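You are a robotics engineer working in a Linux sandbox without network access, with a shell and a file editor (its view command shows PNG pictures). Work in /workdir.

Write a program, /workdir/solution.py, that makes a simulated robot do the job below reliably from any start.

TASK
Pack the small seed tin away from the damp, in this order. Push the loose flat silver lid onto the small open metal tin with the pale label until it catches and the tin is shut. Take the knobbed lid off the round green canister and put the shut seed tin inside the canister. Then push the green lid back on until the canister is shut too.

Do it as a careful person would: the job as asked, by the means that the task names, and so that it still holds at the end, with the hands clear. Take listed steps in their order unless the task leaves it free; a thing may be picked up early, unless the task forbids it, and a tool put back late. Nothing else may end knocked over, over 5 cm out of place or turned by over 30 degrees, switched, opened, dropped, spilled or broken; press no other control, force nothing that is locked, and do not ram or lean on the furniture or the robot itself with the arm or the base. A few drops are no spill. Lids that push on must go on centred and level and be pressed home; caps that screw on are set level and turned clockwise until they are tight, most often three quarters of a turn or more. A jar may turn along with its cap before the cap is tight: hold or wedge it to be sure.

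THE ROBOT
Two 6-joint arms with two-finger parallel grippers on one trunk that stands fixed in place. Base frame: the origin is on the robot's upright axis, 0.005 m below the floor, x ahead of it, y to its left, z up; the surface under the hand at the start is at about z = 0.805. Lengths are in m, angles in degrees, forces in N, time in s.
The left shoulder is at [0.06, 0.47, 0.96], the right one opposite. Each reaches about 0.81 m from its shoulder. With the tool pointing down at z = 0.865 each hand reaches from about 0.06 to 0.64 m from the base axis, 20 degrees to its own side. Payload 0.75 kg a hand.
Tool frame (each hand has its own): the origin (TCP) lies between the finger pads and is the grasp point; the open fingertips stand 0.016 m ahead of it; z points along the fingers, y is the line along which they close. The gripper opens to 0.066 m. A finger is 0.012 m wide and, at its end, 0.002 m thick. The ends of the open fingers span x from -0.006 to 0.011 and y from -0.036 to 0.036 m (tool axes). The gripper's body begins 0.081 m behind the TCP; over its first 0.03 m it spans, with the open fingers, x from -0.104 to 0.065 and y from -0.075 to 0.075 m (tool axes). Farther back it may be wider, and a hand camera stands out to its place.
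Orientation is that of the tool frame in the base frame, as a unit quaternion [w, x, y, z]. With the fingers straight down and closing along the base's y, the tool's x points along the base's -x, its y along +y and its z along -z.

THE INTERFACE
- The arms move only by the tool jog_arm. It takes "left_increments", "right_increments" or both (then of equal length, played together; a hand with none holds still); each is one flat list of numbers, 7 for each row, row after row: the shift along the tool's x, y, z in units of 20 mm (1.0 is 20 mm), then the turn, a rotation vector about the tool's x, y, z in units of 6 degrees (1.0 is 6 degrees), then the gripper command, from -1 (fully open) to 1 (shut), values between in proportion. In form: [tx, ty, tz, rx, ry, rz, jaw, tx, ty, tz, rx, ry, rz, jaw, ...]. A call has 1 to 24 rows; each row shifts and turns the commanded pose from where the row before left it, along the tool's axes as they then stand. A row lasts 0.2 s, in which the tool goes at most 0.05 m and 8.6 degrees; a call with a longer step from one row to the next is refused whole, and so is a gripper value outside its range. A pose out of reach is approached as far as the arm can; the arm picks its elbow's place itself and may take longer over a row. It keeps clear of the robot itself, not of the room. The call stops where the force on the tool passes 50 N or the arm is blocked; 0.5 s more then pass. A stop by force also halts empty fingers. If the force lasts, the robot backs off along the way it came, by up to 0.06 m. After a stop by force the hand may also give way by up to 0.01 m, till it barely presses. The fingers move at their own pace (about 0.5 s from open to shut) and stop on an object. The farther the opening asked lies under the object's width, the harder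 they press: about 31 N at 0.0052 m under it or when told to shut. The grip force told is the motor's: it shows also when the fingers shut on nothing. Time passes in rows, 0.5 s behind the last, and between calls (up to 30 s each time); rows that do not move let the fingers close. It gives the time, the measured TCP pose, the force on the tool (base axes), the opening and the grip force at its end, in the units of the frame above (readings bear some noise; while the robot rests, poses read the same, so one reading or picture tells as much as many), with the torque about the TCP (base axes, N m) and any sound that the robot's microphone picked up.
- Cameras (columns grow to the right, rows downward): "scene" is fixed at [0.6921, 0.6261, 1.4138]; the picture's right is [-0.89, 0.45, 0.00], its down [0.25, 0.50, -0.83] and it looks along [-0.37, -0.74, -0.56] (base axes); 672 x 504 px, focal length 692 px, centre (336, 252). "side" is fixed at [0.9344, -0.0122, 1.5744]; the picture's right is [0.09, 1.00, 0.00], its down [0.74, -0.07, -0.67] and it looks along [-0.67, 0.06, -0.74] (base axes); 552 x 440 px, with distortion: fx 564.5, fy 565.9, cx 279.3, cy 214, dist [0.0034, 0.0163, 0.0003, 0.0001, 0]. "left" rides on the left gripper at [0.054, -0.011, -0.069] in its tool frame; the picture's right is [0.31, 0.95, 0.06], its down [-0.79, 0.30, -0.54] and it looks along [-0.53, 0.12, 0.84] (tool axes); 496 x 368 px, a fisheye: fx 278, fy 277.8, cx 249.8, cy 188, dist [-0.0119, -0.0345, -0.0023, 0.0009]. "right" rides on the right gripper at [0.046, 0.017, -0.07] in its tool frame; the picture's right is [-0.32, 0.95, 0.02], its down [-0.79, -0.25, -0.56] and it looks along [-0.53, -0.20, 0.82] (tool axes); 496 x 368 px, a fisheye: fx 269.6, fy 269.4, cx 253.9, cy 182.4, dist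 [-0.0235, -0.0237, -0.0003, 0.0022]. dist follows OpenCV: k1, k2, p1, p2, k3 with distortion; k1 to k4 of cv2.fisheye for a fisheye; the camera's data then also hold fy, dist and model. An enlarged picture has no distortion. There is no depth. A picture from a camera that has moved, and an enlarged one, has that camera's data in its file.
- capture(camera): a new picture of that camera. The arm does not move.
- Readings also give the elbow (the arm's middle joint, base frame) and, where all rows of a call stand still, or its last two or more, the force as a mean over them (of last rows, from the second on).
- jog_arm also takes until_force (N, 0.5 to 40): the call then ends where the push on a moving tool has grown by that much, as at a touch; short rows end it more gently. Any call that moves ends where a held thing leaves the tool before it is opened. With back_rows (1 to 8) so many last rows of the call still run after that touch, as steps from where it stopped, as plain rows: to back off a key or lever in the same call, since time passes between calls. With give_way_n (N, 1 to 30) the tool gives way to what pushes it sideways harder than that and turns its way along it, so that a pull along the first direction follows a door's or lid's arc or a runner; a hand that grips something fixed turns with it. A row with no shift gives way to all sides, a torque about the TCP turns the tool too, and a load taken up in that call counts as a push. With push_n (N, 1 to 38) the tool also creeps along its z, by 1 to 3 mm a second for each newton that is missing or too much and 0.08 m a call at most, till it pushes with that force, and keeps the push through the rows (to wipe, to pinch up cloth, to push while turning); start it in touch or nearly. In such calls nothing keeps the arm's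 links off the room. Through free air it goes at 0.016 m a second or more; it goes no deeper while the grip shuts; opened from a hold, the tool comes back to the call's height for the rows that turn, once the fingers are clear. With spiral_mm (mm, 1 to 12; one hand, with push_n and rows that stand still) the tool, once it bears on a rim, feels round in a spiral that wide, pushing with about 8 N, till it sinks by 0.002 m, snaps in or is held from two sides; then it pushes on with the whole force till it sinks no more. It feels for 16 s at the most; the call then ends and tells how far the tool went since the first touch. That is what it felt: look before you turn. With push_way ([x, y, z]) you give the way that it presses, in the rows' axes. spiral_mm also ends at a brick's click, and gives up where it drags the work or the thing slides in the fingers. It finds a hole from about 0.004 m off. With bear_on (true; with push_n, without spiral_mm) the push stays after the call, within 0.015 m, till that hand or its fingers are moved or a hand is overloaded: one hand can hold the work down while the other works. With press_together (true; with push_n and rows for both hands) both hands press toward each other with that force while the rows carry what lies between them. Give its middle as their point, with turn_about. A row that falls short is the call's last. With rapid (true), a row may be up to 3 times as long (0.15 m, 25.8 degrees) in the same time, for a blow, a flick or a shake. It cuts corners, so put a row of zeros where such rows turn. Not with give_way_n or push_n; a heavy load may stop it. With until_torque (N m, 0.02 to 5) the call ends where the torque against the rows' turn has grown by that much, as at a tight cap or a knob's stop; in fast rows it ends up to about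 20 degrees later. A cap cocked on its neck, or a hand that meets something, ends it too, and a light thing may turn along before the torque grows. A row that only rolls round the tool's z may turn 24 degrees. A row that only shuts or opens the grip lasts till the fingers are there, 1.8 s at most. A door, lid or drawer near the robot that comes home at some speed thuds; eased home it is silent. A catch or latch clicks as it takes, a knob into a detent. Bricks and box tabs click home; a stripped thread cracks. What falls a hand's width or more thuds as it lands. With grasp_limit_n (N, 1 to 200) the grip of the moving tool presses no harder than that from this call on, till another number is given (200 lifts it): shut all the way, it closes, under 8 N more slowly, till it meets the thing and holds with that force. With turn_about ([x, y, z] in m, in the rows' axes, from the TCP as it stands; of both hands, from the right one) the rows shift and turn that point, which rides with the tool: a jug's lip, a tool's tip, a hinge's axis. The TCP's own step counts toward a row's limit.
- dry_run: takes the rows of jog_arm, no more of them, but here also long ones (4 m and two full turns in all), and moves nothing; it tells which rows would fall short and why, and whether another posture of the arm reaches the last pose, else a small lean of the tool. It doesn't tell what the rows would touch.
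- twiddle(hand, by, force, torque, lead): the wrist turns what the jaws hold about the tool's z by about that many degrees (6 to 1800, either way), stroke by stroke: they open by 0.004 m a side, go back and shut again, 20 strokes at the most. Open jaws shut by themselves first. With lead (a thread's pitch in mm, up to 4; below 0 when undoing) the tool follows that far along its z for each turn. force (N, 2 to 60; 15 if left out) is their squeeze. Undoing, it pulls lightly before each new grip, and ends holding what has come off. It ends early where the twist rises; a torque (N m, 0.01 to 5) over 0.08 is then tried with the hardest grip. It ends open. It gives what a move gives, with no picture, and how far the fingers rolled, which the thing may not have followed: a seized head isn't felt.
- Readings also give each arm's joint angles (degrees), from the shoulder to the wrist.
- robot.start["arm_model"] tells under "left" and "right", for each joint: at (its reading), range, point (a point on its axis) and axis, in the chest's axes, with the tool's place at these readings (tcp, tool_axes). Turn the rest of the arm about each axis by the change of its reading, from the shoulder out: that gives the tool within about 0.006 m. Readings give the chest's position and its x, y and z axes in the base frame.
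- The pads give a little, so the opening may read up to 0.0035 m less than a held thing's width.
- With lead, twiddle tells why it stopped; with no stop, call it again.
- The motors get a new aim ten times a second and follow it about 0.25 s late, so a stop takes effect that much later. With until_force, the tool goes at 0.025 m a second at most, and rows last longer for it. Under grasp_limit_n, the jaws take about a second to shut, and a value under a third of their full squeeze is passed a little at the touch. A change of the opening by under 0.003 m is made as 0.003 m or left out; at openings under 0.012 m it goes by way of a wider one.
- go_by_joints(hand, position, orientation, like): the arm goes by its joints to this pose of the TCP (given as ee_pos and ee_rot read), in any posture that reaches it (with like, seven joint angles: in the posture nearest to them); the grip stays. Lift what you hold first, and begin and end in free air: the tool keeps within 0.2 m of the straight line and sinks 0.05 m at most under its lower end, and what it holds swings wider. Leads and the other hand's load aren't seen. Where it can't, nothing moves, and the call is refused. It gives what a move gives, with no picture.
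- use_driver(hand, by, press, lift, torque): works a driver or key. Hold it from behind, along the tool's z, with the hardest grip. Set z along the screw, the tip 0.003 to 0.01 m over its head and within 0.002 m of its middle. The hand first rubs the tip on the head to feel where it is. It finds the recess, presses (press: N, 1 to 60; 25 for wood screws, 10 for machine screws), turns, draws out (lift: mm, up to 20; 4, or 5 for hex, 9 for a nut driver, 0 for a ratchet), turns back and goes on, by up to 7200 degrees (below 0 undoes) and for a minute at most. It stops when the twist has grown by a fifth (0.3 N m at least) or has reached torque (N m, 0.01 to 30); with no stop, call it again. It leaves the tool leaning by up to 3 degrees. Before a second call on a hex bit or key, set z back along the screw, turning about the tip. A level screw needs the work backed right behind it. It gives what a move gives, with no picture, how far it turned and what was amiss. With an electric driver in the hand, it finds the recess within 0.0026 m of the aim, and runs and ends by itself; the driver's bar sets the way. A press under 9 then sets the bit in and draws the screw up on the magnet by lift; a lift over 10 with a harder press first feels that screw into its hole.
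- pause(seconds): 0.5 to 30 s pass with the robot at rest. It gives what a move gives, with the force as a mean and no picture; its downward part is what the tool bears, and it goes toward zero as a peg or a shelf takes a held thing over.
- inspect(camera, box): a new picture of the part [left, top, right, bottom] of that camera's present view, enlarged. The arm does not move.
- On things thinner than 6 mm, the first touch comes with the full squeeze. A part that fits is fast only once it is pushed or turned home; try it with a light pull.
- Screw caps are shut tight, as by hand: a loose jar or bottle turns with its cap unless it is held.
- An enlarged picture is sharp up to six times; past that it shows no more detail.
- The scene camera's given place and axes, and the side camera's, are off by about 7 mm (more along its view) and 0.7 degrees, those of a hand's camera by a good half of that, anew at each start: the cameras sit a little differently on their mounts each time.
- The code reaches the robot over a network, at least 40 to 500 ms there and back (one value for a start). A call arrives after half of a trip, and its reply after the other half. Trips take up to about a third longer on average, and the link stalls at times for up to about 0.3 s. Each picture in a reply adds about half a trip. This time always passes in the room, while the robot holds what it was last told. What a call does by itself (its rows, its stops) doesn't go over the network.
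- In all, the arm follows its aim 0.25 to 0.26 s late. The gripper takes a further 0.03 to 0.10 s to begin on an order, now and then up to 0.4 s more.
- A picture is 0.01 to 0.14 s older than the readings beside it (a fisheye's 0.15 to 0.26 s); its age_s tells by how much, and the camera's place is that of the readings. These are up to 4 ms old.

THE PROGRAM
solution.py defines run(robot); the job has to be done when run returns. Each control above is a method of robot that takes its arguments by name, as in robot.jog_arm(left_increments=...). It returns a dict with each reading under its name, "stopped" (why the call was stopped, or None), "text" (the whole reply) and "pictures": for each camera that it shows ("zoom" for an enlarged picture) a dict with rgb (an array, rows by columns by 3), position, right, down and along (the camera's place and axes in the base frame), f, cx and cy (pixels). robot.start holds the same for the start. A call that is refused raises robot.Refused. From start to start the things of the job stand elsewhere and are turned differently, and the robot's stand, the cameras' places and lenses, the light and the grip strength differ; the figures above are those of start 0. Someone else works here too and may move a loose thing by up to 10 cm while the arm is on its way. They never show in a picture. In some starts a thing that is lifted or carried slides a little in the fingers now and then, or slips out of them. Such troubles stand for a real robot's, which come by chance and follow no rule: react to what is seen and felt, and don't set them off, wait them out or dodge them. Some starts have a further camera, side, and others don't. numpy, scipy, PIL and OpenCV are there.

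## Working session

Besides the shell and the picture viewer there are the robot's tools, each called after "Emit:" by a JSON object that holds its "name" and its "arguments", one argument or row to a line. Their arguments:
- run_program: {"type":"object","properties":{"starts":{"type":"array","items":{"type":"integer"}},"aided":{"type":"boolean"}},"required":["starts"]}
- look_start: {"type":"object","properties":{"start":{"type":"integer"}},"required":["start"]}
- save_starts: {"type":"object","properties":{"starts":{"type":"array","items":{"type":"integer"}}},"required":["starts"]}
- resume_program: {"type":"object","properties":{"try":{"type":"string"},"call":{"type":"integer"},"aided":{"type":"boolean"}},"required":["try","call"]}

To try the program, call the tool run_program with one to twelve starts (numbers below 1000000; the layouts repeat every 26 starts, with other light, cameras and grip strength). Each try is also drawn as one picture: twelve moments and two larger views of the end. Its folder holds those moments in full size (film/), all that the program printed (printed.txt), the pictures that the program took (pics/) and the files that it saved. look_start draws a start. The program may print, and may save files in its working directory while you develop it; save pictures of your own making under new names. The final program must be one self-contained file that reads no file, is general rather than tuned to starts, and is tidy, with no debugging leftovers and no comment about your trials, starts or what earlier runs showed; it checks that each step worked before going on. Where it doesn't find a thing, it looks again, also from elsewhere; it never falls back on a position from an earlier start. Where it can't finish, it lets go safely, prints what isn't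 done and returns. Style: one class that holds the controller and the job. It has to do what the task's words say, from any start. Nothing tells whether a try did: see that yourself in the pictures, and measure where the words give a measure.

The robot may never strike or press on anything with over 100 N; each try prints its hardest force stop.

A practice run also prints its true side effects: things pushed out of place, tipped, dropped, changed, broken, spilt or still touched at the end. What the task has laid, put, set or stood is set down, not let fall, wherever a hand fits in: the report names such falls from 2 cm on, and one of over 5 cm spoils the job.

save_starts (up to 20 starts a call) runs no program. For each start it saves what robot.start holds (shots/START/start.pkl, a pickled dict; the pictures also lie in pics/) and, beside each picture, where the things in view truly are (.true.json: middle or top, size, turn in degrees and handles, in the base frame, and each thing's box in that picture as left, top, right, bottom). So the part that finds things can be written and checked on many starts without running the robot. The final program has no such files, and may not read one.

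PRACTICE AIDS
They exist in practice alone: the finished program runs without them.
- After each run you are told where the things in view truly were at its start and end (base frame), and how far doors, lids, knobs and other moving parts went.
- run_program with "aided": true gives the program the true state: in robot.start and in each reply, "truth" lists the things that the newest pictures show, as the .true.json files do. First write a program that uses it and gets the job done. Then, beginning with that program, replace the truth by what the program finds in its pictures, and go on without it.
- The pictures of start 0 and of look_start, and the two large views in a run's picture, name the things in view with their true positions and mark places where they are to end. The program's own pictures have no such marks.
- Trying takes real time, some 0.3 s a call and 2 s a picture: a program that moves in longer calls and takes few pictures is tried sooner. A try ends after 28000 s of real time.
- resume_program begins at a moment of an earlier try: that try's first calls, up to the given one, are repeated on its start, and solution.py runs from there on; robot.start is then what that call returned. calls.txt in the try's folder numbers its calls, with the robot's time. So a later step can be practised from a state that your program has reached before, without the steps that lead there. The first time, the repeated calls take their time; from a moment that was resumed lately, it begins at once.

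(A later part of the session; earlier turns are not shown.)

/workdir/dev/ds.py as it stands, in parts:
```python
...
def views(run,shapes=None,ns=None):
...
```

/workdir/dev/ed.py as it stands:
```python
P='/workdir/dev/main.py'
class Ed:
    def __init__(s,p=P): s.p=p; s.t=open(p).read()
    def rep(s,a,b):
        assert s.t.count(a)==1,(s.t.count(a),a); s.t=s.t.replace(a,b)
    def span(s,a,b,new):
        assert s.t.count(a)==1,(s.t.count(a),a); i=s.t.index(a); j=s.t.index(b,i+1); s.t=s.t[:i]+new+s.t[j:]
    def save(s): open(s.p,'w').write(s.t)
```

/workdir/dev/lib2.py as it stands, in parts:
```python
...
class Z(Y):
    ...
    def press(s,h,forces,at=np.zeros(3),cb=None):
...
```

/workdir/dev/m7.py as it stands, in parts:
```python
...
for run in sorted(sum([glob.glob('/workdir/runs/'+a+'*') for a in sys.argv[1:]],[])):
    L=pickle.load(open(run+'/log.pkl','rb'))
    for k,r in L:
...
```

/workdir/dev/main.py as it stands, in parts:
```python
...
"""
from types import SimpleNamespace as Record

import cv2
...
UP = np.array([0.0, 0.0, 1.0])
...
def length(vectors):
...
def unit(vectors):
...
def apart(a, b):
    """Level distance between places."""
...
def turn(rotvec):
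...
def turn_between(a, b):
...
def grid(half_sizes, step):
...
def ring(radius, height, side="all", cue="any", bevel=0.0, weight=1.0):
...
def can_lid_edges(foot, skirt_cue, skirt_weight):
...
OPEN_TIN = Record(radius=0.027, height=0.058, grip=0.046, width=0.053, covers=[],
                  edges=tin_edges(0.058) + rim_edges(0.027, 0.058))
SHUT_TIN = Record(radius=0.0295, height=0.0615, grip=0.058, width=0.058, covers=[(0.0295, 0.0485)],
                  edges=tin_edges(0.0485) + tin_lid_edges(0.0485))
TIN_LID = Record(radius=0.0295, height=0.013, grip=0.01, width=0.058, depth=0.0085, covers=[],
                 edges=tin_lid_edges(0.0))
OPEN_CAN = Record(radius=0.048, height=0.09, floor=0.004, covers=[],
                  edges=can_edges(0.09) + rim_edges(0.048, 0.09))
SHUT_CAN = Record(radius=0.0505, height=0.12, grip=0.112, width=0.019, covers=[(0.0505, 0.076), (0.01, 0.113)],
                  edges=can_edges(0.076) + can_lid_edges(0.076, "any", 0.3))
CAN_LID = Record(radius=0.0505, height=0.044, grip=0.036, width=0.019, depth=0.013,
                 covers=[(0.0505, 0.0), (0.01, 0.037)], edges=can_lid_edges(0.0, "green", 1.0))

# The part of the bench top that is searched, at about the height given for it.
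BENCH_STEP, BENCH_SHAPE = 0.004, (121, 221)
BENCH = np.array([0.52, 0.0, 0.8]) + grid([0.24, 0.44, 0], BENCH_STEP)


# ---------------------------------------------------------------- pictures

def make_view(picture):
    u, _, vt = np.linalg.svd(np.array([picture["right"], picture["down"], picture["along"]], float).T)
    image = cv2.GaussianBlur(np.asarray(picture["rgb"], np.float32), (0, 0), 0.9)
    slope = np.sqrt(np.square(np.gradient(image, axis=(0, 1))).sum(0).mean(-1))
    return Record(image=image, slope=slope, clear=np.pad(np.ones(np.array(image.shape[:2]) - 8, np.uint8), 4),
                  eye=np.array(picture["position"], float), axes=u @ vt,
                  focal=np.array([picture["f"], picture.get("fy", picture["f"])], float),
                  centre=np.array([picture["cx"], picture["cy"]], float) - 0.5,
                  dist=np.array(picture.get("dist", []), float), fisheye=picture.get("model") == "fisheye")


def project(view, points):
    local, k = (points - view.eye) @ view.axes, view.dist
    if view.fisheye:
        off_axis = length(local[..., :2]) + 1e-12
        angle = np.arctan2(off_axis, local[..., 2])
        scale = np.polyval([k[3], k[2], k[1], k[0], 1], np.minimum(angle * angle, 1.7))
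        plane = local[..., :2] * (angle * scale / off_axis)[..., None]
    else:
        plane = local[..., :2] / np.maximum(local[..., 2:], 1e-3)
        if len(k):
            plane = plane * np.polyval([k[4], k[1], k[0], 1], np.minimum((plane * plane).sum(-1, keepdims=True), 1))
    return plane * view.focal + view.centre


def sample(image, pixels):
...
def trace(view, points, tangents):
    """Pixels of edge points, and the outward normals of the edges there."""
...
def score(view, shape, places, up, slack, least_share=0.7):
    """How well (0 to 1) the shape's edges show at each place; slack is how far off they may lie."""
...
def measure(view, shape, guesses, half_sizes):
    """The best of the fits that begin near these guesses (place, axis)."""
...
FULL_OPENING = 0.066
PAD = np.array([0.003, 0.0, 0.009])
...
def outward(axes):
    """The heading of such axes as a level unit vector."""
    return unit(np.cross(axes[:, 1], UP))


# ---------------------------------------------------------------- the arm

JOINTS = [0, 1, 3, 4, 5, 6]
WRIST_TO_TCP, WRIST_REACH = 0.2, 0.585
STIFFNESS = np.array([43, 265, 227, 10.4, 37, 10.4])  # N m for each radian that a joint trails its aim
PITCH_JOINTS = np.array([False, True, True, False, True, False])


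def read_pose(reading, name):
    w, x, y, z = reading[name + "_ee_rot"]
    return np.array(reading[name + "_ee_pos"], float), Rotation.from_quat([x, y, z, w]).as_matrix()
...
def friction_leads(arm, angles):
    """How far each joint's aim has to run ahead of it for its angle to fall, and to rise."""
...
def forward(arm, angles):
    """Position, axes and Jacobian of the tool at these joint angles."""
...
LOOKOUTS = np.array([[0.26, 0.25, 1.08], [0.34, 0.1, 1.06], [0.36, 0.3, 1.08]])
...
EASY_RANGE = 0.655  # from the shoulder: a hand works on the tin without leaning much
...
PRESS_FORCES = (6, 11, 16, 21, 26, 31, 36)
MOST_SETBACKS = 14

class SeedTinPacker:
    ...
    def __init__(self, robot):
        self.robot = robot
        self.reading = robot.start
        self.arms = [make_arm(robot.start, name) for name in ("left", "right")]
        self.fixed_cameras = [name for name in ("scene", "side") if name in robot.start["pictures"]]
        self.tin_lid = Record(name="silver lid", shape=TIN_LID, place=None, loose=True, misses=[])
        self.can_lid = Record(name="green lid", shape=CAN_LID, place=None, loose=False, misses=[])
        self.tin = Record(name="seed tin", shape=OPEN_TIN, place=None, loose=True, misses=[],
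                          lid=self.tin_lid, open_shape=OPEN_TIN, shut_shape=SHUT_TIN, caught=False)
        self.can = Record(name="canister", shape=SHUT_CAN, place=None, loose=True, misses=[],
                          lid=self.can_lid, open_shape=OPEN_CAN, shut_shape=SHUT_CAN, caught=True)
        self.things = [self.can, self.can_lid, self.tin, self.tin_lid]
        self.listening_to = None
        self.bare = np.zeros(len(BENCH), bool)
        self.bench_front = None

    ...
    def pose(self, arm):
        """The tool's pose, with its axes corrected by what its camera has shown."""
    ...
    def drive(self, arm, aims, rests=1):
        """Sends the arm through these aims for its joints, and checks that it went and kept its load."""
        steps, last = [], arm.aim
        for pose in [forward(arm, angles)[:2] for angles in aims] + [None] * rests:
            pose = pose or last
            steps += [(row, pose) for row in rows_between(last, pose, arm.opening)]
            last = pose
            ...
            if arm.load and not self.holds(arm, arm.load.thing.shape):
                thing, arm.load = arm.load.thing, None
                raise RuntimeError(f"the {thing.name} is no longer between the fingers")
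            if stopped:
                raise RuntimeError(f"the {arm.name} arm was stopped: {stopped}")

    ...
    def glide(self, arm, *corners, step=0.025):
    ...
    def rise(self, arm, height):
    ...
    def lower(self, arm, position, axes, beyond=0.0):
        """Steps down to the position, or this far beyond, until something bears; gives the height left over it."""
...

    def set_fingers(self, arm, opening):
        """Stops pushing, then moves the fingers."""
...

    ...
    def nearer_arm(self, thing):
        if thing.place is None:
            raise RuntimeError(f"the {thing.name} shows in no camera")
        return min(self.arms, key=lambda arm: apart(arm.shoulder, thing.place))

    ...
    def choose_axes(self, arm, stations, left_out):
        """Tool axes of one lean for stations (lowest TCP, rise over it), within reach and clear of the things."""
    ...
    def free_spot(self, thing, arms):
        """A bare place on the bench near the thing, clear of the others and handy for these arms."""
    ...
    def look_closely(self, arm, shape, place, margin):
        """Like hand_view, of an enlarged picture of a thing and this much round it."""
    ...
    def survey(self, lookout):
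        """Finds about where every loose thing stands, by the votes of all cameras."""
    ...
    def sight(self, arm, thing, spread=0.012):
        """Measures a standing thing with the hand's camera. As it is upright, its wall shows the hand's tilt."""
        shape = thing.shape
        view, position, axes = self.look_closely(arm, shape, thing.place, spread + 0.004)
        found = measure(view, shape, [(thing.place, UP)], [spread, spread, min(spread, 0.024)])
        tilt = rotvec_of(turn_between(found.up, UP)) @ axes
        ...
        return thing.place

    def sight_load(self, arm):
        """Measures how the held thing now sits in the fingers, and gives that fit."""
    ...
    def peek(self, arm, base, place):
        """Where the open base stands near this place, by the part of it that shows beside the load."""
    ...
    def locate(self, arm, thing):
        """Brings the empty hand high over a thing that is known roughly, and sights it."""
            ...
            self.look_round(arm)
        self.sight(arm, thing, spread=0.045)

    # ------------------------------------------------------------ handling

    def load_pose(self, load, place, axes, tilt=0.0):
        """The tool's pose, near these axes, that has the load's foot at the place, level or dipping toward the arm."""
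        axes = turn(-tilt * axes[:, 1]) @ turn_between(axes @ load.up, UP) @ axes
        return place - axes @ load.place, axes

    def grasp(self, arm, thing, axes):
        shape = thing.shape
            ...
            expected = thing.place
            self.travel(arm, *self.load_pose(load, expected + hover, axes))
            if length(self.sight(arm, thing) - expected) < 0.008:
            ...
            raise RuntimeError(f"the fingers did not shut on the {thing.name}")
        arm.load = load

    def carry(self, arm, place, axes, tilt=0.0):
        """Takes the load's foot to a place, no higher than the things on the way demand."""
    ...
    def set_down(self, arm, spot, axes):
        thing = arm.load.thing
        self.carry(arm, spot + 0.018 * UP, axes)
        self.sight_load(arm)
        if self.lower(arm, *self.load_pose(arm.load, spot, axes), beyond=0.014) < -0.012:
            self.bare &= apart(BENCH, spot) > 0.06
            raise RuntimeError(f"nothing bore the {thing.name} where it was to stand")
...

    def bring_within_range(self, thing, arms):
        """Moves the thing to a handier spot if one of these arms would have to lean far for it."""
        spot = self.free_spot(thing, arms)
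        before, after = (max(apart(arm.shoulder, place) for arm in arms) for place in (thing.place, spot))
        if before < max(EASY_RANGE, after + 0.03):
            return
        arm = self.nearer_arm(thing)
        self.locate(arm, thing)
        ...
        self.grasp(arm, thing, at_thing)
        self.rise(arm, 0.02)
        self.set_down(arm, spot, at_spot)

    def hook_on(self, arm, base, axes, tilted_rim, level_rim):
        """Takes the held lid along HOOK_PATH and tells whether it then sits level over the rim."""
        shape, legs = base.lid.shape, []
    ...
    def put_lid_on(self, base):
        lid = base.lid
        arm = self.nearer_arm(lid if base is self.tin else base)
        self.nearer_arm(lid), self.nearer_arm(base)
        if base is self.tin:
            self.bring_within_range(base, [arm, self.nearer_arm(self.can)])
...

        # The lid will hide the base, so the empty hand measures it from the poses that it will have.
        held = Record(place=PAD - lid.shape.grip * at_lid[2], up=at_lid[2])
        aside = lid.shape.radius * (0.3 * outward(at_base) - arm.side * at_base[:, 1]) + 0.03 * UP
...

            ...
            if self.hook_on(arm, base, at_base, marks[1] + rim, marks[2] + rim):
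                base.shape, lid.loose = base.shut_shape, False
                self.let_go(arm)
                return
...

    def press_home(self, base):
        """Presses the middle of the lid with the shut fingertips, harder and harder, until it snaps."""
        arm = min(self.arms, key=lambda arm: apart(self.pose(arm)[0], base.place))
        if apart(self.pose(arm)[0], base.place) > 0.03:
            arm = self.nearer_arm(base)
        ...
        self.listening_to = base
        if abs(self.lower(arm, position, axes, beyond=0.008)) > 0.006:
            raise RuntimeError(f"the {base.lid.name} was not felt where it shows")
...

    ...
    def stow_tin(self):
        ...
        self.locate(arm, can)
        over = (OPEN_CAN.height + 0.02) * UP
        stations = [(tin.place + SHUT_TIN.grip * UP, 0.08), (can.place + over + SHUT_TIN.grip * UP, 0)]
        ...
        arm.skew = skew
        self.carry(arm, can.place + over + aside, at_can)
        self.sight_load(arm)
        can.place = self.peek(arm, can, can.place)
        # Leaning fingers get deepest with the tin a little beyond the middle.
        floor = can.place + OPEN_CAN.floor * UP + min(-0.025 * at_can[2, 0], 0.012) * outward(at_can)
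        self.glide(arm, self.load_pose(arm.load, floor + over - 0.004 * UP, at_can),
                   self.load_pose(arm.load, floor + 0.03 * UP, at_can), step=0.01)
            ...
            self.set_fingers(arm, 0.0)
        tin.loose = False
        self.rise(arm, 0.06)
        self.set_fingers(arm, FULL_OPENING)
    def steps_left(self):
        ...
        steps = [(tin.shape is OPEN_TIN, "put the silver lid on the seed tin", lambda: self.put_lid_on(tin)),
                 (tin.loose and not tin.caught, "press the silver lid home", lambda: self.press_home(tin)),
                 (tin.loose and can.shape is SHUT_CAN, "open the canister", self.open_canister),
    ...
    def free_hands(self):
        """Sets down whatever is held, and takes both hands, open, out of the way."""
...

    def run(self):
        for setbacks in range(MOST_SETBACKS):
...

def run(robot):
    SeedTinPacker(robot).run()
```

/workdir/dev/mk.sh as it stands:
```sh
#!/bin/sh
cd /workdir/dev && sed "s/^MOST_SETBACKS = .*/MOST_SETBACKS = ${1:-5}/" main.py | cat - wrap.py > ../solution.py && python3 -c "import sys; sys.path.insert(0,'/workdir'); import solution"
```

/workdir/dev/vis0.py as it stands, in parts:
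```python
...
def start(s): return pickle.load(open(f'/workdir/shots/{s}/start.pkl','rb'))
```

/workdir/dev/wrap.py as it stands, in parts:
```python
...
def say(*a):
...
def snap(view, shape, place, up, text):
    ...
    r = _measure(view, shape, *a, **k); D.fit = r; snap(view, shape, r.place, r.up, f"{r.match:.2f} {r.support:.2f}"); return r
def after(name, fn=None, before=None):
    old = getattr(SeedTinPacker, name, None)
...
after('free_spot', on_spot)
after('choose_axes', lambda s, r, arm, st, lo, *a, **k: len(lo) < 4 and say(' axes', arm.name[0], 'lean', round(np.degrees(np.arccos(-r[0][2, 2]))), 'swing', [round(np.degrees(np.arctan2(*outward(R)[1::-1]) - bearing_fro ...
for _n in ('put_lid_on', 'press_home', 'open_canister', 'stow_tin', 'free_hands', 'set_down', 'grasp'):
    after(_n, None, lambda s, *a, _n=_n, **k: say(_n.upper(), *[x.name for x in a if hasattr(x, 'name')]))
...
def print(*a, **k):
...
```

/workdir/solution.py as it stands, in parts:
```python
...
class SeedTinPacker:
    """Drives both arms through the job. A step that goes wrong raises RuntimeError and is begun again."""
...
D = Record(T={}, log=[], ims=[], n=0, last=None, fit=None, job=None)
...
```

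View /workdir/dev/v.png

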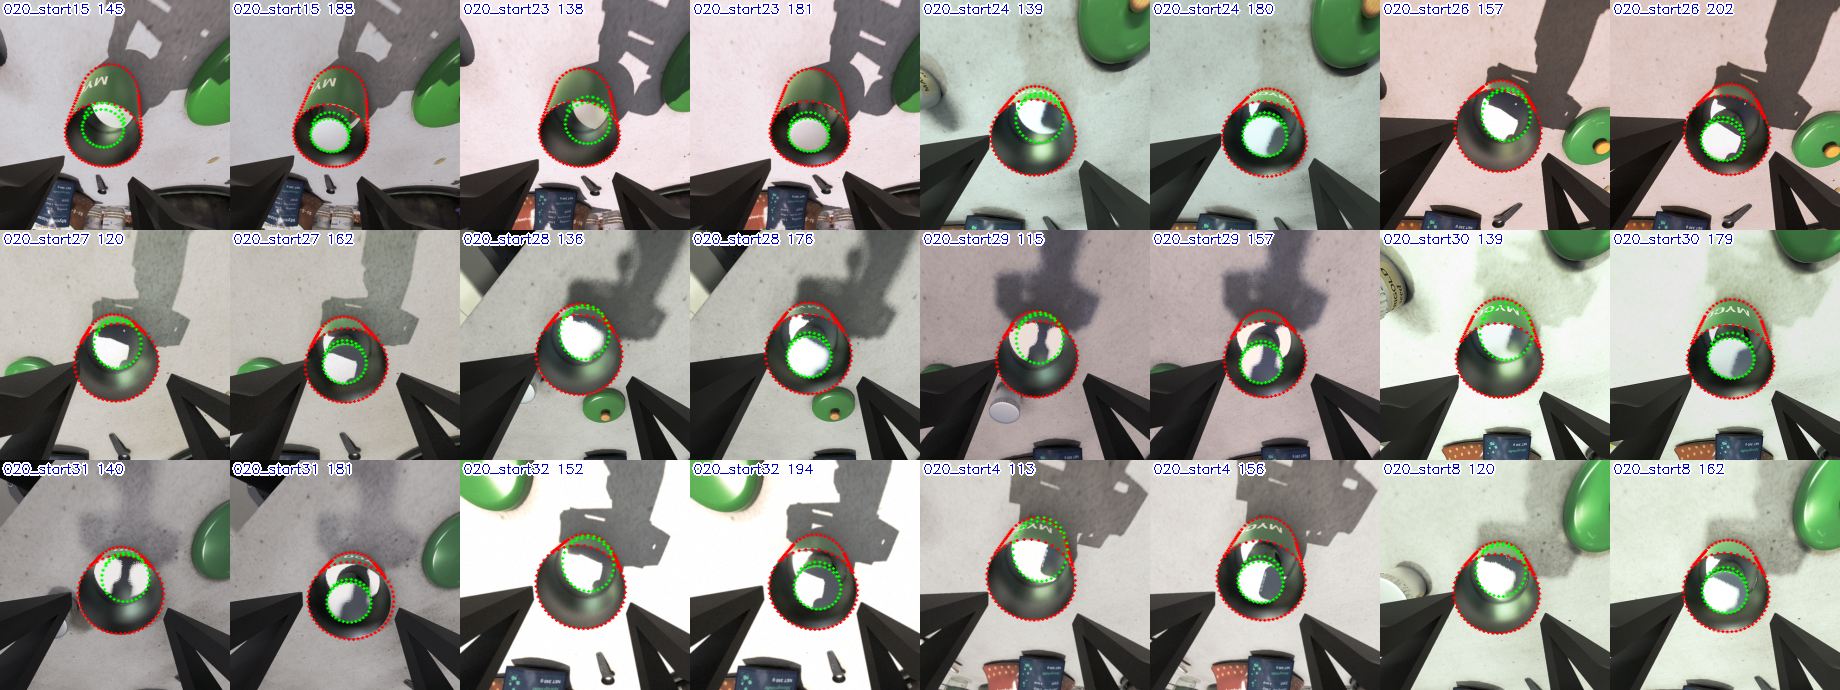

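```bash
cd /workdir && cat > dev/inside.py <<'E'
from ds import *
from multiprocessing import Pool
TOP=Record(covers=[],edges=[ring(0.0282,0.0605,"all","any",bevel=0.001)])
def job(run):
    T=open(run+'/trace.txt').read().split('\n')
    n_stow=[int(l[1:].split()[0]) for l in T if 'STOW_TIN' in l][-1]; n_put=[int(l[1:].split()[0]) for l in T if 'PUT_LID_ON canister' in l][-1]
    V=[s for s in views(run,['OPEN_CAN']) if s.args[0][2][0]>0.04]
    out=[]
    for s in ([v for v in V if n_stow<v.n<n_put][0],[v for v in V if v.n>n_put][0]):
        f=measure(s.view,OPEN_CAN,[(s.args[0][0],UP)],s.args[0][2])
        g=grid([0.018,0.018,0],0.001); g=g[length(g)<0.0185]
        a=score(s.view,TIN_LID,f.place+0.0525*f.up+g,f.up,0.001).max()
        b=score(s.view,TOP,f.place+0.004*f.up+g,f.up,0.001).max()
        m=measure(s.view,TIN_LID,[(f.place+0.0525*f.up,f.up)],[0.015,0.015,0.003])
        out+= [a,b,m.support,(m.place-f.place)@f.up-0.0525]
    return out
R=np.array(Pool(3).map(job,sorted(glob.glob('/workdir/runs/02[01]_*')+glob.glob('/workdir/runs/019_*'))))
print(R.min(0));print(R.max(0)); print(np.sort(R[:,2]),np.sort(R[:,6]))
E
cd dev && python3 inside.py
```

```text
[ 0.127  0.147  0.253 -0.009  0.51   0.595  0.712 -0.003]
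[0.384 0.403 0.549 0.018 0.739 0.888 0.979 0.001]
[0.253 0.287 0.319 0.321 0.323 0.367 0.371 0.374 0.379 0.388 0.394 0.395 0.398 0.416 0.417 0.42  0.431 0.432 0.433 0.435 0.445 0.449 0.45  0.451 0.455 0.462 0.476 0.485 0.486 0.495 0.509 0.518 0.526
 0.539 0.549] [0.712 0.806 0.816 0.823 0.838 0.839 0.864 0.873 0.874 0.893 0.893 0.895 0.895 0.902 0.914 0.915 0.915 0.925 0.925 0.931 0.932 0.937 0.941 0.941 0.942 0.943 0.944 0.946 0.947 0.952 0.952 0.955 0.957
 0.963 0.979]
```

```bash
cd /workdir && cat > dev/ident.py <<'E'
from ds import *
from multiprocessing import Pool
def job(run):
    out=[]
    for s in views(run,['OPEN_CAN','SHUT_CAN','OPEN_TIN','SHUT_TIN']):
        if s.args[0][2][0]<0.04: continue
        k=s.shape[-3:]; r=[]
        for n in ('OPEN_','SHUT_'):
            f=measure(s.view,getattr(M,n+k),[(s.args[0][0],UP)],s.args[0][2]); r+=[f.support,f.match]
        out.append((s.shape,s.run,s.n,r))
    return out
R=sum(Pool(3).map(job,sorted(glob.glob('/workdir/runs/02[01]_*'))),[])
for sh in ['OPEN_CAN','SHUT_CAN','OPEN_TIN','SHUT_TIN']:
    A=np.array([r[3] for r in R if r[0]==sh]); d=A[:,2]+.5*A[:,3]-A[:,0]-.5*A[:,1]
    print(sh,len(A),A.min(0),A.max(0),'shut-open',np.sort(d)[[0,1,2,-3,-2,-1]])
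E
cd dev && time python3 ident.py; cd ..; for r in runs/02[01]_*; do awk '/PRESS_HOME/{f=1} f&&/ lower/{print $(NF-1); f=0}' $r/trace.txt; done | sed 's/.*,//; s/|.*//' | sort -n | tr '\n' ' '
```

```text
OPEN_CAN 48 [0.616 0.286 0.39  0.062] [0.937 0.628 0.745 0.319] shut-open [-0.582 -0.558 -0.545 -0.176 -0.172 -0.09 ]
SHUT_CAN 24 [0.672 0.364 0.63  0.312] [1.    0.773 0.975 0.753] shut-open [-0.248 -0.047 -0.042  0.15   0.207  0.212]
OPEN_TIN 53 [0.577 0.246 0.498 0.282] [0.812 0.638 0.726 0.517] shut-open [-0.263 -0.223 -0.189  0.012  0.042  0.082]
SHUT_TIN 24 [0.547 0.198 0.685 0.308] [0.743 0.459 0.932 0.559] shut-open [0.043 0.144 0.169 0.336 0.345 0.379]
-1.1 -0.7 -0.7 -0.6 -0.5 -0.4 -0.3 -0.2 -0.2 -0.2 -0.2 -0.1 -0.1 -0.1 -0.1 -0.0 0.2 0.3 0.5 0.5 0.6 
real	3m0.667s
user	5m51.603s
sys	0m6.089s
```

```bash
cd /workdir/dev && cp main.py main_021.py && cat > e1.py <<'E'
from ed import *
e=Ed()
e.rep("from types import SimpleNamespace as Record\n","from contextlib import suppress\nfrom itertools import cycle\nfrom types import SimpleNamespace as Record\n")
e.rep('''edges=can_lid_edges(0.0, "green", 1.0))
''','''edges=can_lid_edges(0.0, "green", 1.0))
STOWED_TIN = Record(covers=[], edges=[ring(0.0282, OPEN_CAN.floor + 0.0605, bevel=0.001)])
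''')
e.rep("MOST_SETBACKS = 14","MOST_ATTEMPTS = 14")
e.span('        self.tin_lid = Record(name="silver lid"','        self.things = [','''        self.tin, self.tin_lid = make_container("seed tin", OPEN_TIN, SHUT_TIN, "silver lid", TIN_LID, shut=False)
        self.can, self.can_lid = make_container("canister", OPEN_CAN, SHUT_CAN, "green lid", CAN_LID, shut=True)
''')
e.rep('''BENCH_STEP)


# ---------------------------------------------------------------- pictures
''','''BENCH_STEP)


def make_container(name, open_shape, shut_shape, lid_name, lid_shape, shut):
    """A base and its lid. A loose thing stands on the bench by itself; misses are places where it was not."""
    lid = Record(name=lid_name, shape=lid_shape, place=None, misses=[])
    base = Record(name=name, open_shape=open_shape, shut_shape=shut_shape, place=None, misses=[], loose=True,
                  lid=lid, caught=shut, lid_guesses=None)
    lid.base = base.base = base
    note_lid(base, on=shut)
    return base, lid


def note_lid(base, on):
    base.shape, base.lid.loose = base.shut_shape if on else base.open_shape, not on


def doubt_lid(base, likely_on):
    """A lid that has gone astray is sought on its base and on the bench by turns."""
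    base.lid_guesses = cycle((likely_on, not likely_on))


def require(*things):
    for thing in things:
        if thing.place is None:
            raise RuntimeError(f"the {thing.name} shows in no camera")


# ---------------------------------------------------------------- pictures
''')
e.rep('''                thing, arm.load = arm.load.thing, None
''','''                thing, arm.load = arm.load.thing, None
                doubt_lid(thing.base, likely_on=apart(self.pose(arm)[0], thing.base.place) < thing.shape.radius / 2)
''')
e.rep('''        if thing.place is None:
            raise RuntimeError(f"the {thing.name} shows in no camera")
        return min(self.arms''','''        return min(self.arms''')
e.rep('''        self.sight(arm, thing, spread=0.045)
''','''        self.sight(arm, thing, spread=0.045)

    def tin_shows_in_canister(self, arm):
        self.locate(arm, self.can)
        view, offsets = self.look_closely(arm, OPEN_CAN, self.can.place, 0.045)[0], grid([0.018, 0.018, 0], 0.001)
        return score(view, STOWED_TIN, self.can.place + offsets[length(offsets) < 0.0185], UP, 0.001).max() > 0.49
''')
e.rep('''        arm.load = load

''','''        arm.load, thing.base.lid_guesses = load, None

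''')
e.rep('''        self.carry(arm, spot + 0.018 * UP, axes)
        self.sight_load(arm)
''','''        self.carry(arm, spot + 0.018 * UP, axes)
        with suppress(RuntimeError):  # it can be set down by touch alone
            self.sight_load(arm)
''')
e.rep('''        arm = self.nearer_arm(lid if base is self.tin else base)
        self.nearer_arm(lid), self.nearer_arm(base)
''','''        require(lid, base, self.can)
        arm = self.nearer_arm(lid if base is self.tin else base)
''')
e.rep('''                base.shape, lid.loose = base.shut_shape, False
''','''                note_lid(base, on=True)
''')
e.rep('''until it snaps."""
''','''until it snaps."""
        require(base)
''')
e.span('''        if abs(self.lower(arm, position, axes, beyond=0.008)) > 0.006:''','''        over = (OPEN_CAN.height + 0.02) * UP''','''        gap = self.lower(arm, position, axes, beyond=0.009)
        if abs(gap) < 0.007:
            self.press(arm, tip, until=lambda: base.caught)
        self.rise(arm, 0.025)
        self.set_fingers(arm, FULL_OPENING)
        if base.caught:
            return
        if gap <= -0.007:
            doubt_lid(base, likely_on=False)
            raise RuntimeError(f"no lid was felt on the {base.name}")
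        self.take_lid_off(base)
        if not base.caught:
            raise RuntimeError(f"the {base.lid.name} did not snap")

    def take_lid_off(self, base):
        require(base)
        lid, arm = base.lid, self.nearer_arm(base)
        self.locate(arm, base)
        lid.place = base.place
        spot = self.free_spot(lid, [arm])
        stations = [(base.place + base.shape.grip * UP, 0.05), (spot + lid.shape.grip * UP, 0.04)]
        at_base, at_spot = self.choose_axes(arm, stations, [base])
        self.listening_to, was_caught = base, base.caught
        self.grasp(arm, base, at_base)
        self.rise(arm, 0.035)
        whole, arm.load = arm.load, make_load(lid, at_base)
        note_lid(base, on=False)
        if base.caught or not was_caught:  # no pop told that the base has stayed behind
            self.carry(arm, base.place + (base.shape.height + 0.03) * UP - 0.04 * arm.side * at_base[:, 1], at_base)
            try:
                self.peek(arm, base, base.place)
            except RuntimeError:
                arm.load, spot, at_spot = whole, base.place, at_base
        base.caught = arm.load is whole
        note_lid(base, on=base.caught)
        self.set_down(arm, spot, at_spot)

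    def open_canister(self):
        self.take_lid_off(self.can)
        if self.can.caught:
            raise RuntimeError("the green lid did not come off")

    def stow_tin(self):
        require(self.can)
        arm = self.nearer_arm(self.can)
        self.listening_to = self.tin
        if not self.tin_shows_in_canister(arm):
            self.stand_tin_in_canister(arm)
            if not self.tin_shows_in_canister(arm):
                raise RuntimeError("the seed tin does not show in the canister")
        self.tin.loose = False

    def stand_tin_in_canister(self, arm):
        can, tin = self.can, self.tin
        require(tin)
        if self.bring_within_range(tin, [arm]):
            self.locate(arm, can)
''')
e.rep('''        tin.loose = False
        self.rise(arm, 0.06)''','''        self.rise(arm, 0.06)''')
e.rep('''        self.carry(arm, can.place + over + aside, at_can)
''','''        self.carry(arm, can.place + over + aside, at_can)
        if not tin.caught:
            arm.load = make_load(tin.lid, at_tin)
            note_lid(tin, on=False)
            raise RuntimeError("the seed tin came off its lid")
''')
e.rep('''would have to lean far for it."""''','''would have to lean far; tells whether it did."""''')
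e.rep('''        if before < max(EASY_RANGE, after + 0.03):
            return
''','''        if before < max(EASY_RANGE, after + 0.03):
            return False
''')
e.rep('''        self.set_down(arm, spot, at_spot)

    def hook_on''','''        self.set_down(arm, spot, at_spot)
        return True

    def hook_on''')
e.rep('''    def set_fingers(self, arm, opening):''','''    def press(self, arm, tip, until):
        """Pushes down harder and harder with a point that touches, at this offset from the TCP; then eases off."""
        angles = self.angles(arm)
        give = forward(arm, angles)[2].T @ np.r_[-UP, np.cross(tip, -UP)] / STIFFNESS
        falling, rising = friction_leads(arm, angles)
        lead = np.where(PITCH_JOINTS & (give > 0), rising, (rising + falling) / 2)
        for force in PRESS_FORCES:
            if not until():
                self.drive(arm, [angles + lead + force * give], rests=2)
        self.drive(arm, [angles + lead])

    def set_fingers(self, arm, opening):''')
e.rep('''    return unit(np.cross(axes[:, 1], UP))
''','''    return unit(np.cross(axes[:, 1], UP))


def make_load(thing, axes):
    """The place and axis in the tool frame of an upright thing that is gripped with these tool axes."""
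    return Record(thing=thing, place=PAD - thing.shape.grip * axes[2], up=axes[2])


def load_pose(load, place, axes, tilt=0.0):
    """The tool's pose, near these axes, that has the load's foot at the place, level or dipping toward the arm."""
    axes = turn(-tilt * axes[:, 1]) @ turn_between(axes @ load.up, UP) @ axes
    return place - axes @ load.place, axes
''')
e.span('    def load_pose(self, load','    def grasp(','')
e.t=e.t.replace('self.load_pose(','load_pose(')
e.rep('''        shape = thing.shape
        load = Record(thing=thing, place=PAD - shape.grip * axes[2], up=axes[2])
''','''        shape, load = thing.shape, make_load(thing, axes)
''')
e.rep("held = Record(place=PAD - lid.shape.grip * at_lid[2], up=at_lid[2])","held = make_load(lid, at_lid)")
e.rep('''        self.glide(arm, load_pose(arm.load, floor + over - 0.004 * UP, at_can),
                   load_pose(''','''        self.glide(arm, load_pose(arm.load, floor + over - 0.004 * UP, at_can),
                   load_pose(''')
e.rep('(tin.loose and not tin.caught, "press','(not tin.caught, "press')
e.rep('''                self.rise(arm, 0.02)
                self.set_down(arm, self.free_spot(arm.load.thing, [arm]), self.pose(arm)[1])
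''','''                thing = arm.load.thing
                self.rise(arm, 0.02)
                spot = thing.place if thing is self.can else self.free_spot(thing, [arm])
                self.set_down(arm, spot, self.pose(arm)[1])
''')
e.span('    def run(self):','\n\ndef run(robot)','''    def work(self, attempt):
        self.free_hands()
        for base in (self.tin, self.can):
            if base.lid_guesses:
                note_lid(base, on=next(base.lid_guesses) or base.caught)
        self.survey(attempt // 2 % len(LOOKOUTS))
        while self.steps_left():
            self.steps_left()[0].do()

    def persist(self, action, attempts):
        """Tries the action until it goes through, and tells whether it did."""
        for attempt in range(attempts):
            try:
                action(attempt)
                return True
            except RuntimeError as setback:
                print(f"Setback: {setback}.")
        return False

    def run(self):
        self.persist(self.work, MOST_ATTEMPTS)
        hands_clear = self.persist(lambda _: self.free_hands(), 4)
        undone = [step.words for step in self.steps_left()] + ([] if hands_clear else ["take the hands clear"])
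        print("Not done: " + "; ".join(undone) + "." if undone else "The shut seed tin is in the shut canister.")
''')
e.save()
E
python3 e1.py && sed -i 's/MOST_SETBACKS/MOST_ATTEMPTS/g' mk.sh && python3 - <<'E'
from ed import *
e=Ed('/workdir/dev/wrap.py')
e.rep("'open_canister', 'stow_tin'","'open_canister', 'take_lid_off', 'stow_tin'")
e.rep("np.arccos(-r[0][2, 2])","np.arccos(min(-r[0][2, 2], 1))")
e.rep("def after(name","""_score = score
def score(view, shape, *a, **k):
    r = _score(view, shape, *a, **k)
    if shape is STOWED_TIN: say(' inside', f"{r.max():.2f}"); snap(view, shape, a[0][r.argmax()], UP, f"in {r.max():.2f}")
    return r
def after(name""")
e.save()
E
./mk.sh 6; awk 'length>120' main.py; python3 -m pyflakes main.py 2>&1 | head; df -h /workdir | tail -1; du -sh ../runs
```

```text
python3.13: No module named pyflakes
/dev/vda        252G  4.4G   77G   6% /
2.8G	../runs
```

```bash
cd /workdir/dev && python3 - <<'E'
from ed import *
e=Ed()
e.rep('''                doubt_lid(thing.base, likely_on=apart(self.pose(arm)[0], thing.base.place) < thing.shape.radius / 2)
''','''                if thing.shape is not thing.base.open_shape:
                    doubt_lid(thing.base, apart(self.pose(arm)[0], thing.base.place) < thing.shape.radius / 2)
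''')
e.save()
import pickle
plan={26:'nopop',27:'nosnap_tin',28:'weak_tin',29:'drop:silver lid:2',30:'drop:seed tin:3:shut',31:'drop:green lid:1',32:'drop:seed tin:2:shut',33:'drop:silver lid:4',34:'drop:canister:1',35:'nosnap_can',36:'drop:seed tin:1:shut',37:'drop:silver lid:1'}
import glob
keys={}
for s,p in plan.items():
    st=pickle.load(open(glob.glob(f'/workdir/runs/02[01]_start{s}')[0]+'/log.pkl','rb'))[0][1]
    keys[tuple(round(float(x),3) for x in st['pictures']['scene']['position'])]=p
open('inject.py','w').write('''

PLAN = %r
_call, _drive, _press = SeedTinPacker.call, SeedTinPacker.drive, SeedTinPacker.press
I = Record(plan=None, count=0)
class Deaf:
    def __init__(s, robot): s.r = robot; s.Refused = robot.Refused
    def __getattr__(s, name):
        def f(**k):
            r = getattr(s.r, name)(**k); h = str(r.get('heard', '')); L = D.job.listening_to
            if (I.plan == 'nopop' and 'pop' in h) or (I.plan == 'nosnap_tin' and 'snap' in h and L is D.job.tin) or (I.plan == 'nosnap_can' and 'snap' in h and L is D.job.can):
                say('INJECT', I.plan); I.plan = ''; r = dict(r, heard='')
            return r
        return f
def call(s, control, **k):
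    if I.plan is None:
        p = np.array(s.robot.start['pictures']['scene']['position']); I.plan = PLAN[min(PLAN, key=lambda q: length(p - q))]; print('plan', I.plan); s.robot = Deaf(s.robot)
    return _call(s, control, **k)
def press(s, arm, tip, until):
    if I.plan == 'weak_tin': I.plan = ''; return say('INJECT weak')
    _press(s, arm, tip, until)
def drive(s, arm, aims, rests=1):
    _drive(s, arm, aims, rests)
    w = I.plan.split(':')
    if w[0] == 'drop' and arm.load and arm.load.thing.name == w[1] and (len(w) < 4 or arm.load.thing.shape is SHUT_TIN):
        I.count += 1
        if I.count == int(w[2]):
            say('INJECT', I.plan); I.plan = ''; arm.opening = FULL_OPENING; _drive(s, arm, [], 3)
SeedTinPacker.call, SeedTinPacker.drive, SeedTinPacker.press = call, drive, press
'''%keys)
E
./mk.sh 7; cat inject.py >> ../solution.py; cd ..; python3 -c "import solution"; rm -rf runs/01[0-8]_* runs/00*
```

```text
(no output)
```

Emit:
{"name": "run_program", "arguments": {
  "starts": [26,27,28,29,30,31,32,33,34,35,36,37],
  "aided": true
}}

```text
start 26: the program ran to its end; ended at 385 s after 224 calls; force stops 0; side effects: none; picture: runs/022_start26/film.png
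truly, at the start (base frame, m): marigold seed tin middle [0.548, -0.152, 0.834], turned 11.0 degrees; storage tin middle [0.526, 0.196, 0.85], turned 8.0 degrees; lid middle [0.526, 0.196, 0.903], turned 8.0 degrees; ball of twine middle [0.603, -0.749, 0.84], turned -31.0 degrees; small spray bottle trigger middle [0.629, -0.918, 0.985], turned to -0.0 degrees (shut 0.0, open 20.0); small spray bottle middle [0.617, -0.889, 0.917], turned 112.0 degrees; plant label middle [0.583, -0.594, 0.806], turned -55.0 degrees; tin lid middle [0.451, -0.155, 0.811], turned -57.0 degrees
truly, at the end (base frame, m): marigold seed tin middle [0.536, 0.185, 0.838], turned 59.0 degrees; storage tin middle [0.533, 0.188, 0.85], turned 7.0 degrees; lid middle [0.533, 0.188, 0.903], turned -6.0 degrees; tin lid middle [0.536, 0.185, 0.864], turned -23.0 degrees; grow bag rim middle [0.436, 0.628, 0.998]
truly, parts that move: small spray bottle trigger turns from 0 (shut) to 20 (open) degrees: -0 at the start, -0 to -0 on the way, -0 at the end
[0] plan nopop
[224] The shut seed tin is in the shut canister.

start 27: the program ran to its end; ended at 539 s after 271 calls; force stops 6, the hardest at 50 N; side effects: none; picture: runs/022_start27/film.png
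truly, at the start (base frame, m): marigold seed tin middle [0.495, 0.032, 0.837], turned 107.0 degrees; storage tin middle [0.506, 0.269, 0.853], turned 97.0 degrees; tin lid middle [0.447, -0.145, 0.814], turned -60.0 degrees; lid middle [0.506, 0.269, 0.906], turned 97.0 degrees
truly, at the end (base frame, m): marigold seed tin middle [0.419, -0.002, 0.837], turned 120.0 degrees; storage tin middle [0.506, 0.269, 0.853], turned 97.0 degrees; lid middle [0.506, 0.269, 0.906], turned 97.0 degrees; tin lid middle [0.419, -0.002, 0.863], turned -47.0 degrees; grow bag rim middle [0.399, 0.652, 1.001]
[0] plan nosnap_tin
[23] Setback: the seed tin is no longer between the fingers.
[100] Setback: the right arm was stopped: stopped in row 3 (right hand): the force on the tool passed its limit at 50 N (the readings are from after the stop); the commanded pose is now the measured one.
[135] Setback: the left arm was stopped: stopped in row 2 (left hand): the force on the tool passed its limit at 50 N (the readings are from after the stop); the commanded pose is now the measured one.
[167] Setback: the left arm was stopped: stopped in row 3 (left hand): the force on the tool passed its limit at 50 N (the readings are from after the stop); the commanded pose is now the measured one.
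[204] Setback: the left arm was stopped: stopped in row 3 (left hand): the force on the tool passed its limit at 50 N (the readings are from after the stop); the commanded pose is now the measured one.
[236] Setback: the left arm was stopped: stopped in row 3 (left hand): the force on the tool passed its limit at 50 N (the readings are from after the stop); the commanded pose is now the measured one.
[267] Setback: the left arm was stopped: stopped in row 3 (left hand): the force on the tool passed its limit at 50 N (the readings are from after the stop); the commanded pose is now the measured one.
[271] Not done: press the silver lid home; open the canister; put the seed tin in the canister; put the green lid back on; press the green lid home.

start 28: the program ran to its end; ended at 521 s after 322 calls; force stops 0; side effects: none; picture: runs/022_start28/film.png
truly, at the start (base frame, m): marigold seed tin middle [0.492, -0.069, 0.819], turned -21.0 degrees; storage tin middle [0.381, 0.119, 0.835], turned -102.0 degrees; lid middle [0.381, 0.119, 0.888], turned -102.0 degrees; ball of twine middle [0.706, -0.735, 0.825], turned -84.0 degrees; small spray bottle middle [0.702, -0.891, 0.902], turned 116.0 degrees; small spray bottle trigger middle [0.715, -0.919, 0.97], turned to -0.0 degrees (shut 0.0, open 20.0)
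truly, at the end (base frame, m): marigold seed tin middle [0.391, 0.107, 0.823], turned -7.0 degrees; storage tin middle [0.389, 0.109, 0.835], turned -102.0 degrees; lid middle [0.389, 0.109, 0.888], turned -102.0 degrees; tin lid middle [0.391, 0.107, 0.849], turned -5.0 degrees; grow bag rim middle [0.407, 0.608, 0.983]; open grow bag middle [0.407, 0.608, 0.867], turned -84.0 degrees
truly, parts that move: small spray bottle trigger turns from 0 (shut) to 20 (open) degrees: -0 at the start, -0 to -0 on the way, -0 at the end
[0] plan weak_tin
[129] Setback: the silver lid did not snap.
[322] The shut seed tin is in the shut canister.

start 29: the program ran to its end; ended at 460 s after 232 calls; force stops 1, the hardest at 56 N; side effects: bark crumb tipped; powder tin tipped; powder tin was pushed out of place; bark crumb was pushed out of place; picture: runs/022_start29/film.png
truly, at the start (base frame, m): marigold seed tin middle [0.473, 0.017, 0.825], turned 40.0 degrees; storage tin middle [0.42, 0.135, 0.841], turned -61.0 degrees; lid middle [0.42, 0.135, 0.894], turned -61.0 degrees; tin lid middle [0.417, -0.116, 0.802], turned -107.0 degrees
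truly, at the end (base frame, m): 
[0] plan drop:silver lid:2
[39] Setback: the silver lid is no longer between the fingers.
[121] Setback: the silver lid did not go over the rim.
[192] Setback: the right arm was stopped: stopped in row 3 (right hand): the force on the tool passed its limit at 56 N (the readings are from after the stop); the commanded pose is now the measured one.
[206] Setback: the canister shows in no camera.
[216] Setback: the canister shows in no camera.
[226] Setback: the canister shows in no camera.
[232] Setback: the canister shows in no camera.
[232] Not done: put the silver lid on the seed tin; press the silver lid home; open the canister; put the seed tin in the canister; put the green lid back on; press the green lid home.

start 30: the program ran to its end; ended at 406 s after 221 calls; force stops 0; side effects: none; picture: runs/022_start30/film.png
truly, at the start (base frame, m): marigold seed tin middle [0.387, -0.128, 0.825], turned 121.0 degrees; storage tin middle [0.498, 0.066, 0.841], turned -113.0 degrees; tin lid middle [0.462, -0.192, 0.803], turned -121.0 degrees; lid middle [0.498, 0.066, 0.894], turned -113.0 degrees; potting scoop middle [0.628, -0.425, 0.817], turned -17.0 degrees
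truly, at the end (base frame, m): storage tin middle [0.505, 0.06, 0.841], turned -114.0 degrees; lid middle [0.505, 0.06, 0.894], turned -113.0 degrees; tin lid middle [0.505, 0.061, 0.855], turned -87.0 degrees; grow bag rim middle [0.49, 0.59, 0.989]
[0] plan drop:seed tin:3:shut
[164] Setback: the seed tin is no longer between the fingers.
[221] The shut seed tin is in the shut canister.

start 31: the program ran to its end; ended at 421 s after 234 calls; force stops 0; side effects: none; picture: runs/022_start31/film.png
truly, at the start (base frame, m): marigold seed tin middle [0.647, -0.114, 0.833], turned 110.0 degrees; storage tin middle [0.48, 0.124, 0.849], turned -148.0 degrees; lid middle [0.48, 0.124, 0.902], turned -148.0 degrees; tin lid middle [0.495, -0.166, 0.811], turned -151.0 degrees
truly, at the end (base frame, m): marigold seed tin middle [0.494, 0.112, 0.837], turned 143.0 degrees; storage tin middle [0.486, 0.12, 0.849], turned -147.0 degrees; lid middle [0.486, 0.12, 0.902], turned -146.0 degrees; tin lid middle [0.494, 0.112, 0.863], turned -120.0 degrees
[0] plan drop:green lid:1
[121] Setback: the green lid is no longer between the fingers.
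[234] The shut seed tin is in the shut canister.

start 32: the program ran to its end; ended at 520 s after 243 calls; force stops 0; side effects: none; picture: runs/022_start32/film.png
truly, at the start (base frame, m): marigold seed tin middle [0.401, -0.06, 0.824], turned 113.0 degrees; storage tin middle [0.538, 0.222, 0.84], turned 41.0 degrees; lid middle [0.538, 0.222, 0.893], turned 41.0 degrees; tin lid middle [0.425, -0.141, 0.801], turned -44.0 degrees; grow bag rim middle [0.399, 0.651, 0.988]
truly, at the end (base frame, m): marigold seed tin middle [0.543, 0.131, 0.823], turned 174.0 degrees; storage tin middle [0.537, 0.223, 0.84], turned 40.0 degrees; lid middle [0.391, 0.161, 0.817], turned 26.0 degrees; tin lid middle [0.541, 0.105, 0.824], turned -7.0 degrees; grow bag rim middle [0.399, 0.651, 0.988]
[0] plan drop:seed tin:2:shut
[127] Setback: the seed tin is no longer between the fingers.
[144] Setback: the seed tin does not show where it was.
[165] Setback: the seed tin does not show where it was.
[186] Setback: the seed tin does not show where it was.
[204] Setback: the seed tin does not show where it was.
[224] Setback: the seed tin does not show where it was.
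[241] Setback: the seed tin does not show where it was.
[243] Not done: put the seed tin in the canister; put the green lid back on; press the green lid home.

start 33: the program ran to its end; ended at 1257 s after 580 calls; force stops 0; side effects: none; picture: runs/022_start33/film.png
truly, at the start (base frame, m): marigold seed tin middle [0.539, 0.039, 0.833], turned -88.0 degrees; storage tin middle [0.517, 0.27, 0.849], turned 114.0 degrees; lid middle [0.517, 0.27, 0.902], turned 114.0 degrees; grow bag rim middle [0.425, 0.651, 0.997]; open grow bag middle [0.425, 0.651, 0.881], turned -85.0 degrees; plant label middle [0.632, -0.562, 0.805], turned -112.0 degrees; ball of twine middle [0.709, -0.695, 0.839], turned -85.0 degrees; small spray bottle middle [0.704, -0.851, 0.917], turned 115.0 degrees; small spray bottle trigger middle [0.717, -0.879, 0.985], turned to -0.0 degrees (shut 0.0, open 20.0)
truly, at the end (base frame, m): marigold seed tin middle [0.523, 0.021, 0.833], turned -72.0 degrees; storage tin middle [0.517, 0.27, 0.849], turned 114.0 degrees; lid middle [0.517, 0.27, 0.902], turned 114.0 degrees; tin lid middle [0.464, -0.072, 0.811], turned -28.0 degrees; grow bag rim middle [0.425, 0.651, 0.997]
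truly, parts that move: small spray bottle trigger turns from 0 (shut) to 20 (open) degrees: -0 at the start, -0 to -0 on the way, -0 at the end
[0] plan drop:silver lid:4
[75] Setback: the silver lid is no longer between the fingers.
[97] Setback: no lid was felt on the seed tin.
[173] Setback: the silver lid did not go over the rim.
[295] Setback: the silver lid did not go over the rim.
[416] Setback: the silver lid did not go over the rim.
[513] Setback: the silver lid did not go over the rim.
[578] Setback: the seed tin does not show where it was.
[580] Not done: put the silver lid on the seed tin; press the silver lid home; open the canister; put the seed tin in the canister; put the green lid back on; press the green lid home.

start 34: the program ran to its end; ended at 431 s after 262 calls; force stops 0; side effects: none; picture: runs/022_start34/film.png
truly, at the start (base frame, m): marigold seed tin middle [0.605, -0.1, 0.831], turned 64.0 degrees; storage tin middle [0.478, 0.145, 0.847], turned 136.0 degrees; lid middle [0.478, 0.145, 0.9], turned 136.0 degrees; tin lid middle [0.451, -0.154, 0.808], turned -40.0 degrees
truly, at the end (base frame, m): marigold seed tin middle [0.491, 0.136, 0.835], turned 95.0 degrees; storage tin middle [0.484, 0.136, 0.847], turned 135.0 degrees; lid middle [0.484, 0.137, 0.899], turned 136.0 degrees; tin lid middle [0.491, 0.136, 0.861], turned -14.0 degrees; bark crumb middle [0.607, 0.243, 0.803], turned 82.0 degrees
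[0] plan drop:canister:1
[125] Setback: the canister is no longer between the fingers.
[262] The shut seed tin is in the shut canister.

start 35: the program ran to its end; ended at 753 s after 416 calls; force stops 7, the hardest at 50 N; side effects: none; picture: runs/022_start35/film.png
truly, at the start (base frame, m): marigold seed tin middle [0.435, -0.036, 0.835], turned 7.0 degrees; storage tin middle [0.561, 0.03, 0.851], turned 103.0 degrees; tin lid middle [0.474, -0.164, 0.812], turned -105.0 degrees; lid middle [0.561, 0.03, 0.904], turned 103.0 degrees
truly, at the end (base frame, m): storage tin middle [0.559, 0.029, 0.851], turned 104.0 degrees; grow bag rim middle [0.4, 0.625, 0.998]; lid middle [0.559, 0.029, 0.904], turned 104.0 degrees
[0] plan nosnap_can
[207] Setback: the left arm was stopped: stopped in row 3 (left hand): the force on the tool passed its limit at 50 N (the readings are from after the stop); the commanded pose is now the measured one.
[238] Setback: the left arm was stopped: stopped in row 3 (left hand): the force on the tool passed its limit at 50 N (the readings are from after the stop); the commanded pose is now the measured one.
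[274] Setback: the left arm was stopped: stopped in row 3 (left hand): the force on the tool passed its limit at 50 N (the readings are from after the stop); the commanded pose is now the measured one.
[308] Setback: the left arm was stopped: stopped in row 3 (left hand): the force on the tool passed its limit at 50 N (the readings are from after the stop); the commanded pose is now the measured one.
[344] Setback: the left arm was stopped: stopped in row 3 (left hand): the force on the tool passed its limit at 50 N (the readings are from after the stop); the commanded pose is now the measured one.
[379] Setback: the left arm was stopped: stopped in row 3 (left hand): the force on the tool passed its limit at 50 N (the readings are from after the stop); the commanded pose is now the measured one.
[412] Setback: the left arm was stopped: stopped in row 3 (left hand): the force on the tool passed its limit at 50 N (the readings are from after the stop); the commanded pose is now the measured one.
[416] Not done: press the green lid home.

start 36: the program ran to its end; ended at 517 s after 254 calls; force stops 0; side effects: none; picture: runs/022_start36/film.png
truly, at the start (base frame, m): marigold seed tin middle [0.589, -0.107, 0.83], turned 117.0 degrees; storage tin middle [0.526, 0.085, 0.846], turned -37.0 degrees; tin lid middle [0.475, -0.155, 0.807], turned -154.0 degrees; lid middle [0.526, 0.085, 0.899], turned -37.0 degrees
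truly, at the end (base frame, m): marigold seed tin middle [0.538, 0.074, 0.834], turned 112.0 degrees; storage tin middle [0.534, 0.082, 0.846], turned -37.0 degrees; lid middle [0.534, 0.082, 0.899], turned -37.0 degrees; tin lid middle [0.538, 0.074, 0.86], turned -162.0 degrees
[0] plan drop:seed tin:1:shut
[152] Setback: the seed tin is no longer between the fingers.
[254] The shut seed tin is in the shut canister.

start 37: the program ran to its end; ended at 432 s after 232 calls; force stops 0; side effects: none; picture: runs/022_start37/film.png
truly, at the start (base frame, m): marigold seed tin middle [0.498, 0.009, 0.83], turned 179.0 degrees; storage tin middle [0.451, 0.192, 0.846], turned -13.0 degrees; lid middle [0.451, 0.192, 0.899], turned -13.0 degrees; tin lid middle [0.412, -0.17, 0.808], turned -138.0 degrees
truly, at the end (base frame, m): marigold seed tin middle [0.469, 0.18, 0.834], turned -178.0 degrees; storage tin middle [0.459, 0.188, 0.846], turned -18.0 degrees; lid middle [0.459, 0.188, 0.899], turned -13.0 degrees; tin lid middle [0.469, 0.18, 0.86], turned -127.0 degrees; grow bag rim middle [0.434, 0.637, 0.994]
[0] plan drop:silver lid:1
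[37] Setback: the silver lid is no longer between the fingers.
[232] The shut seed tin is in the shut canister.
```

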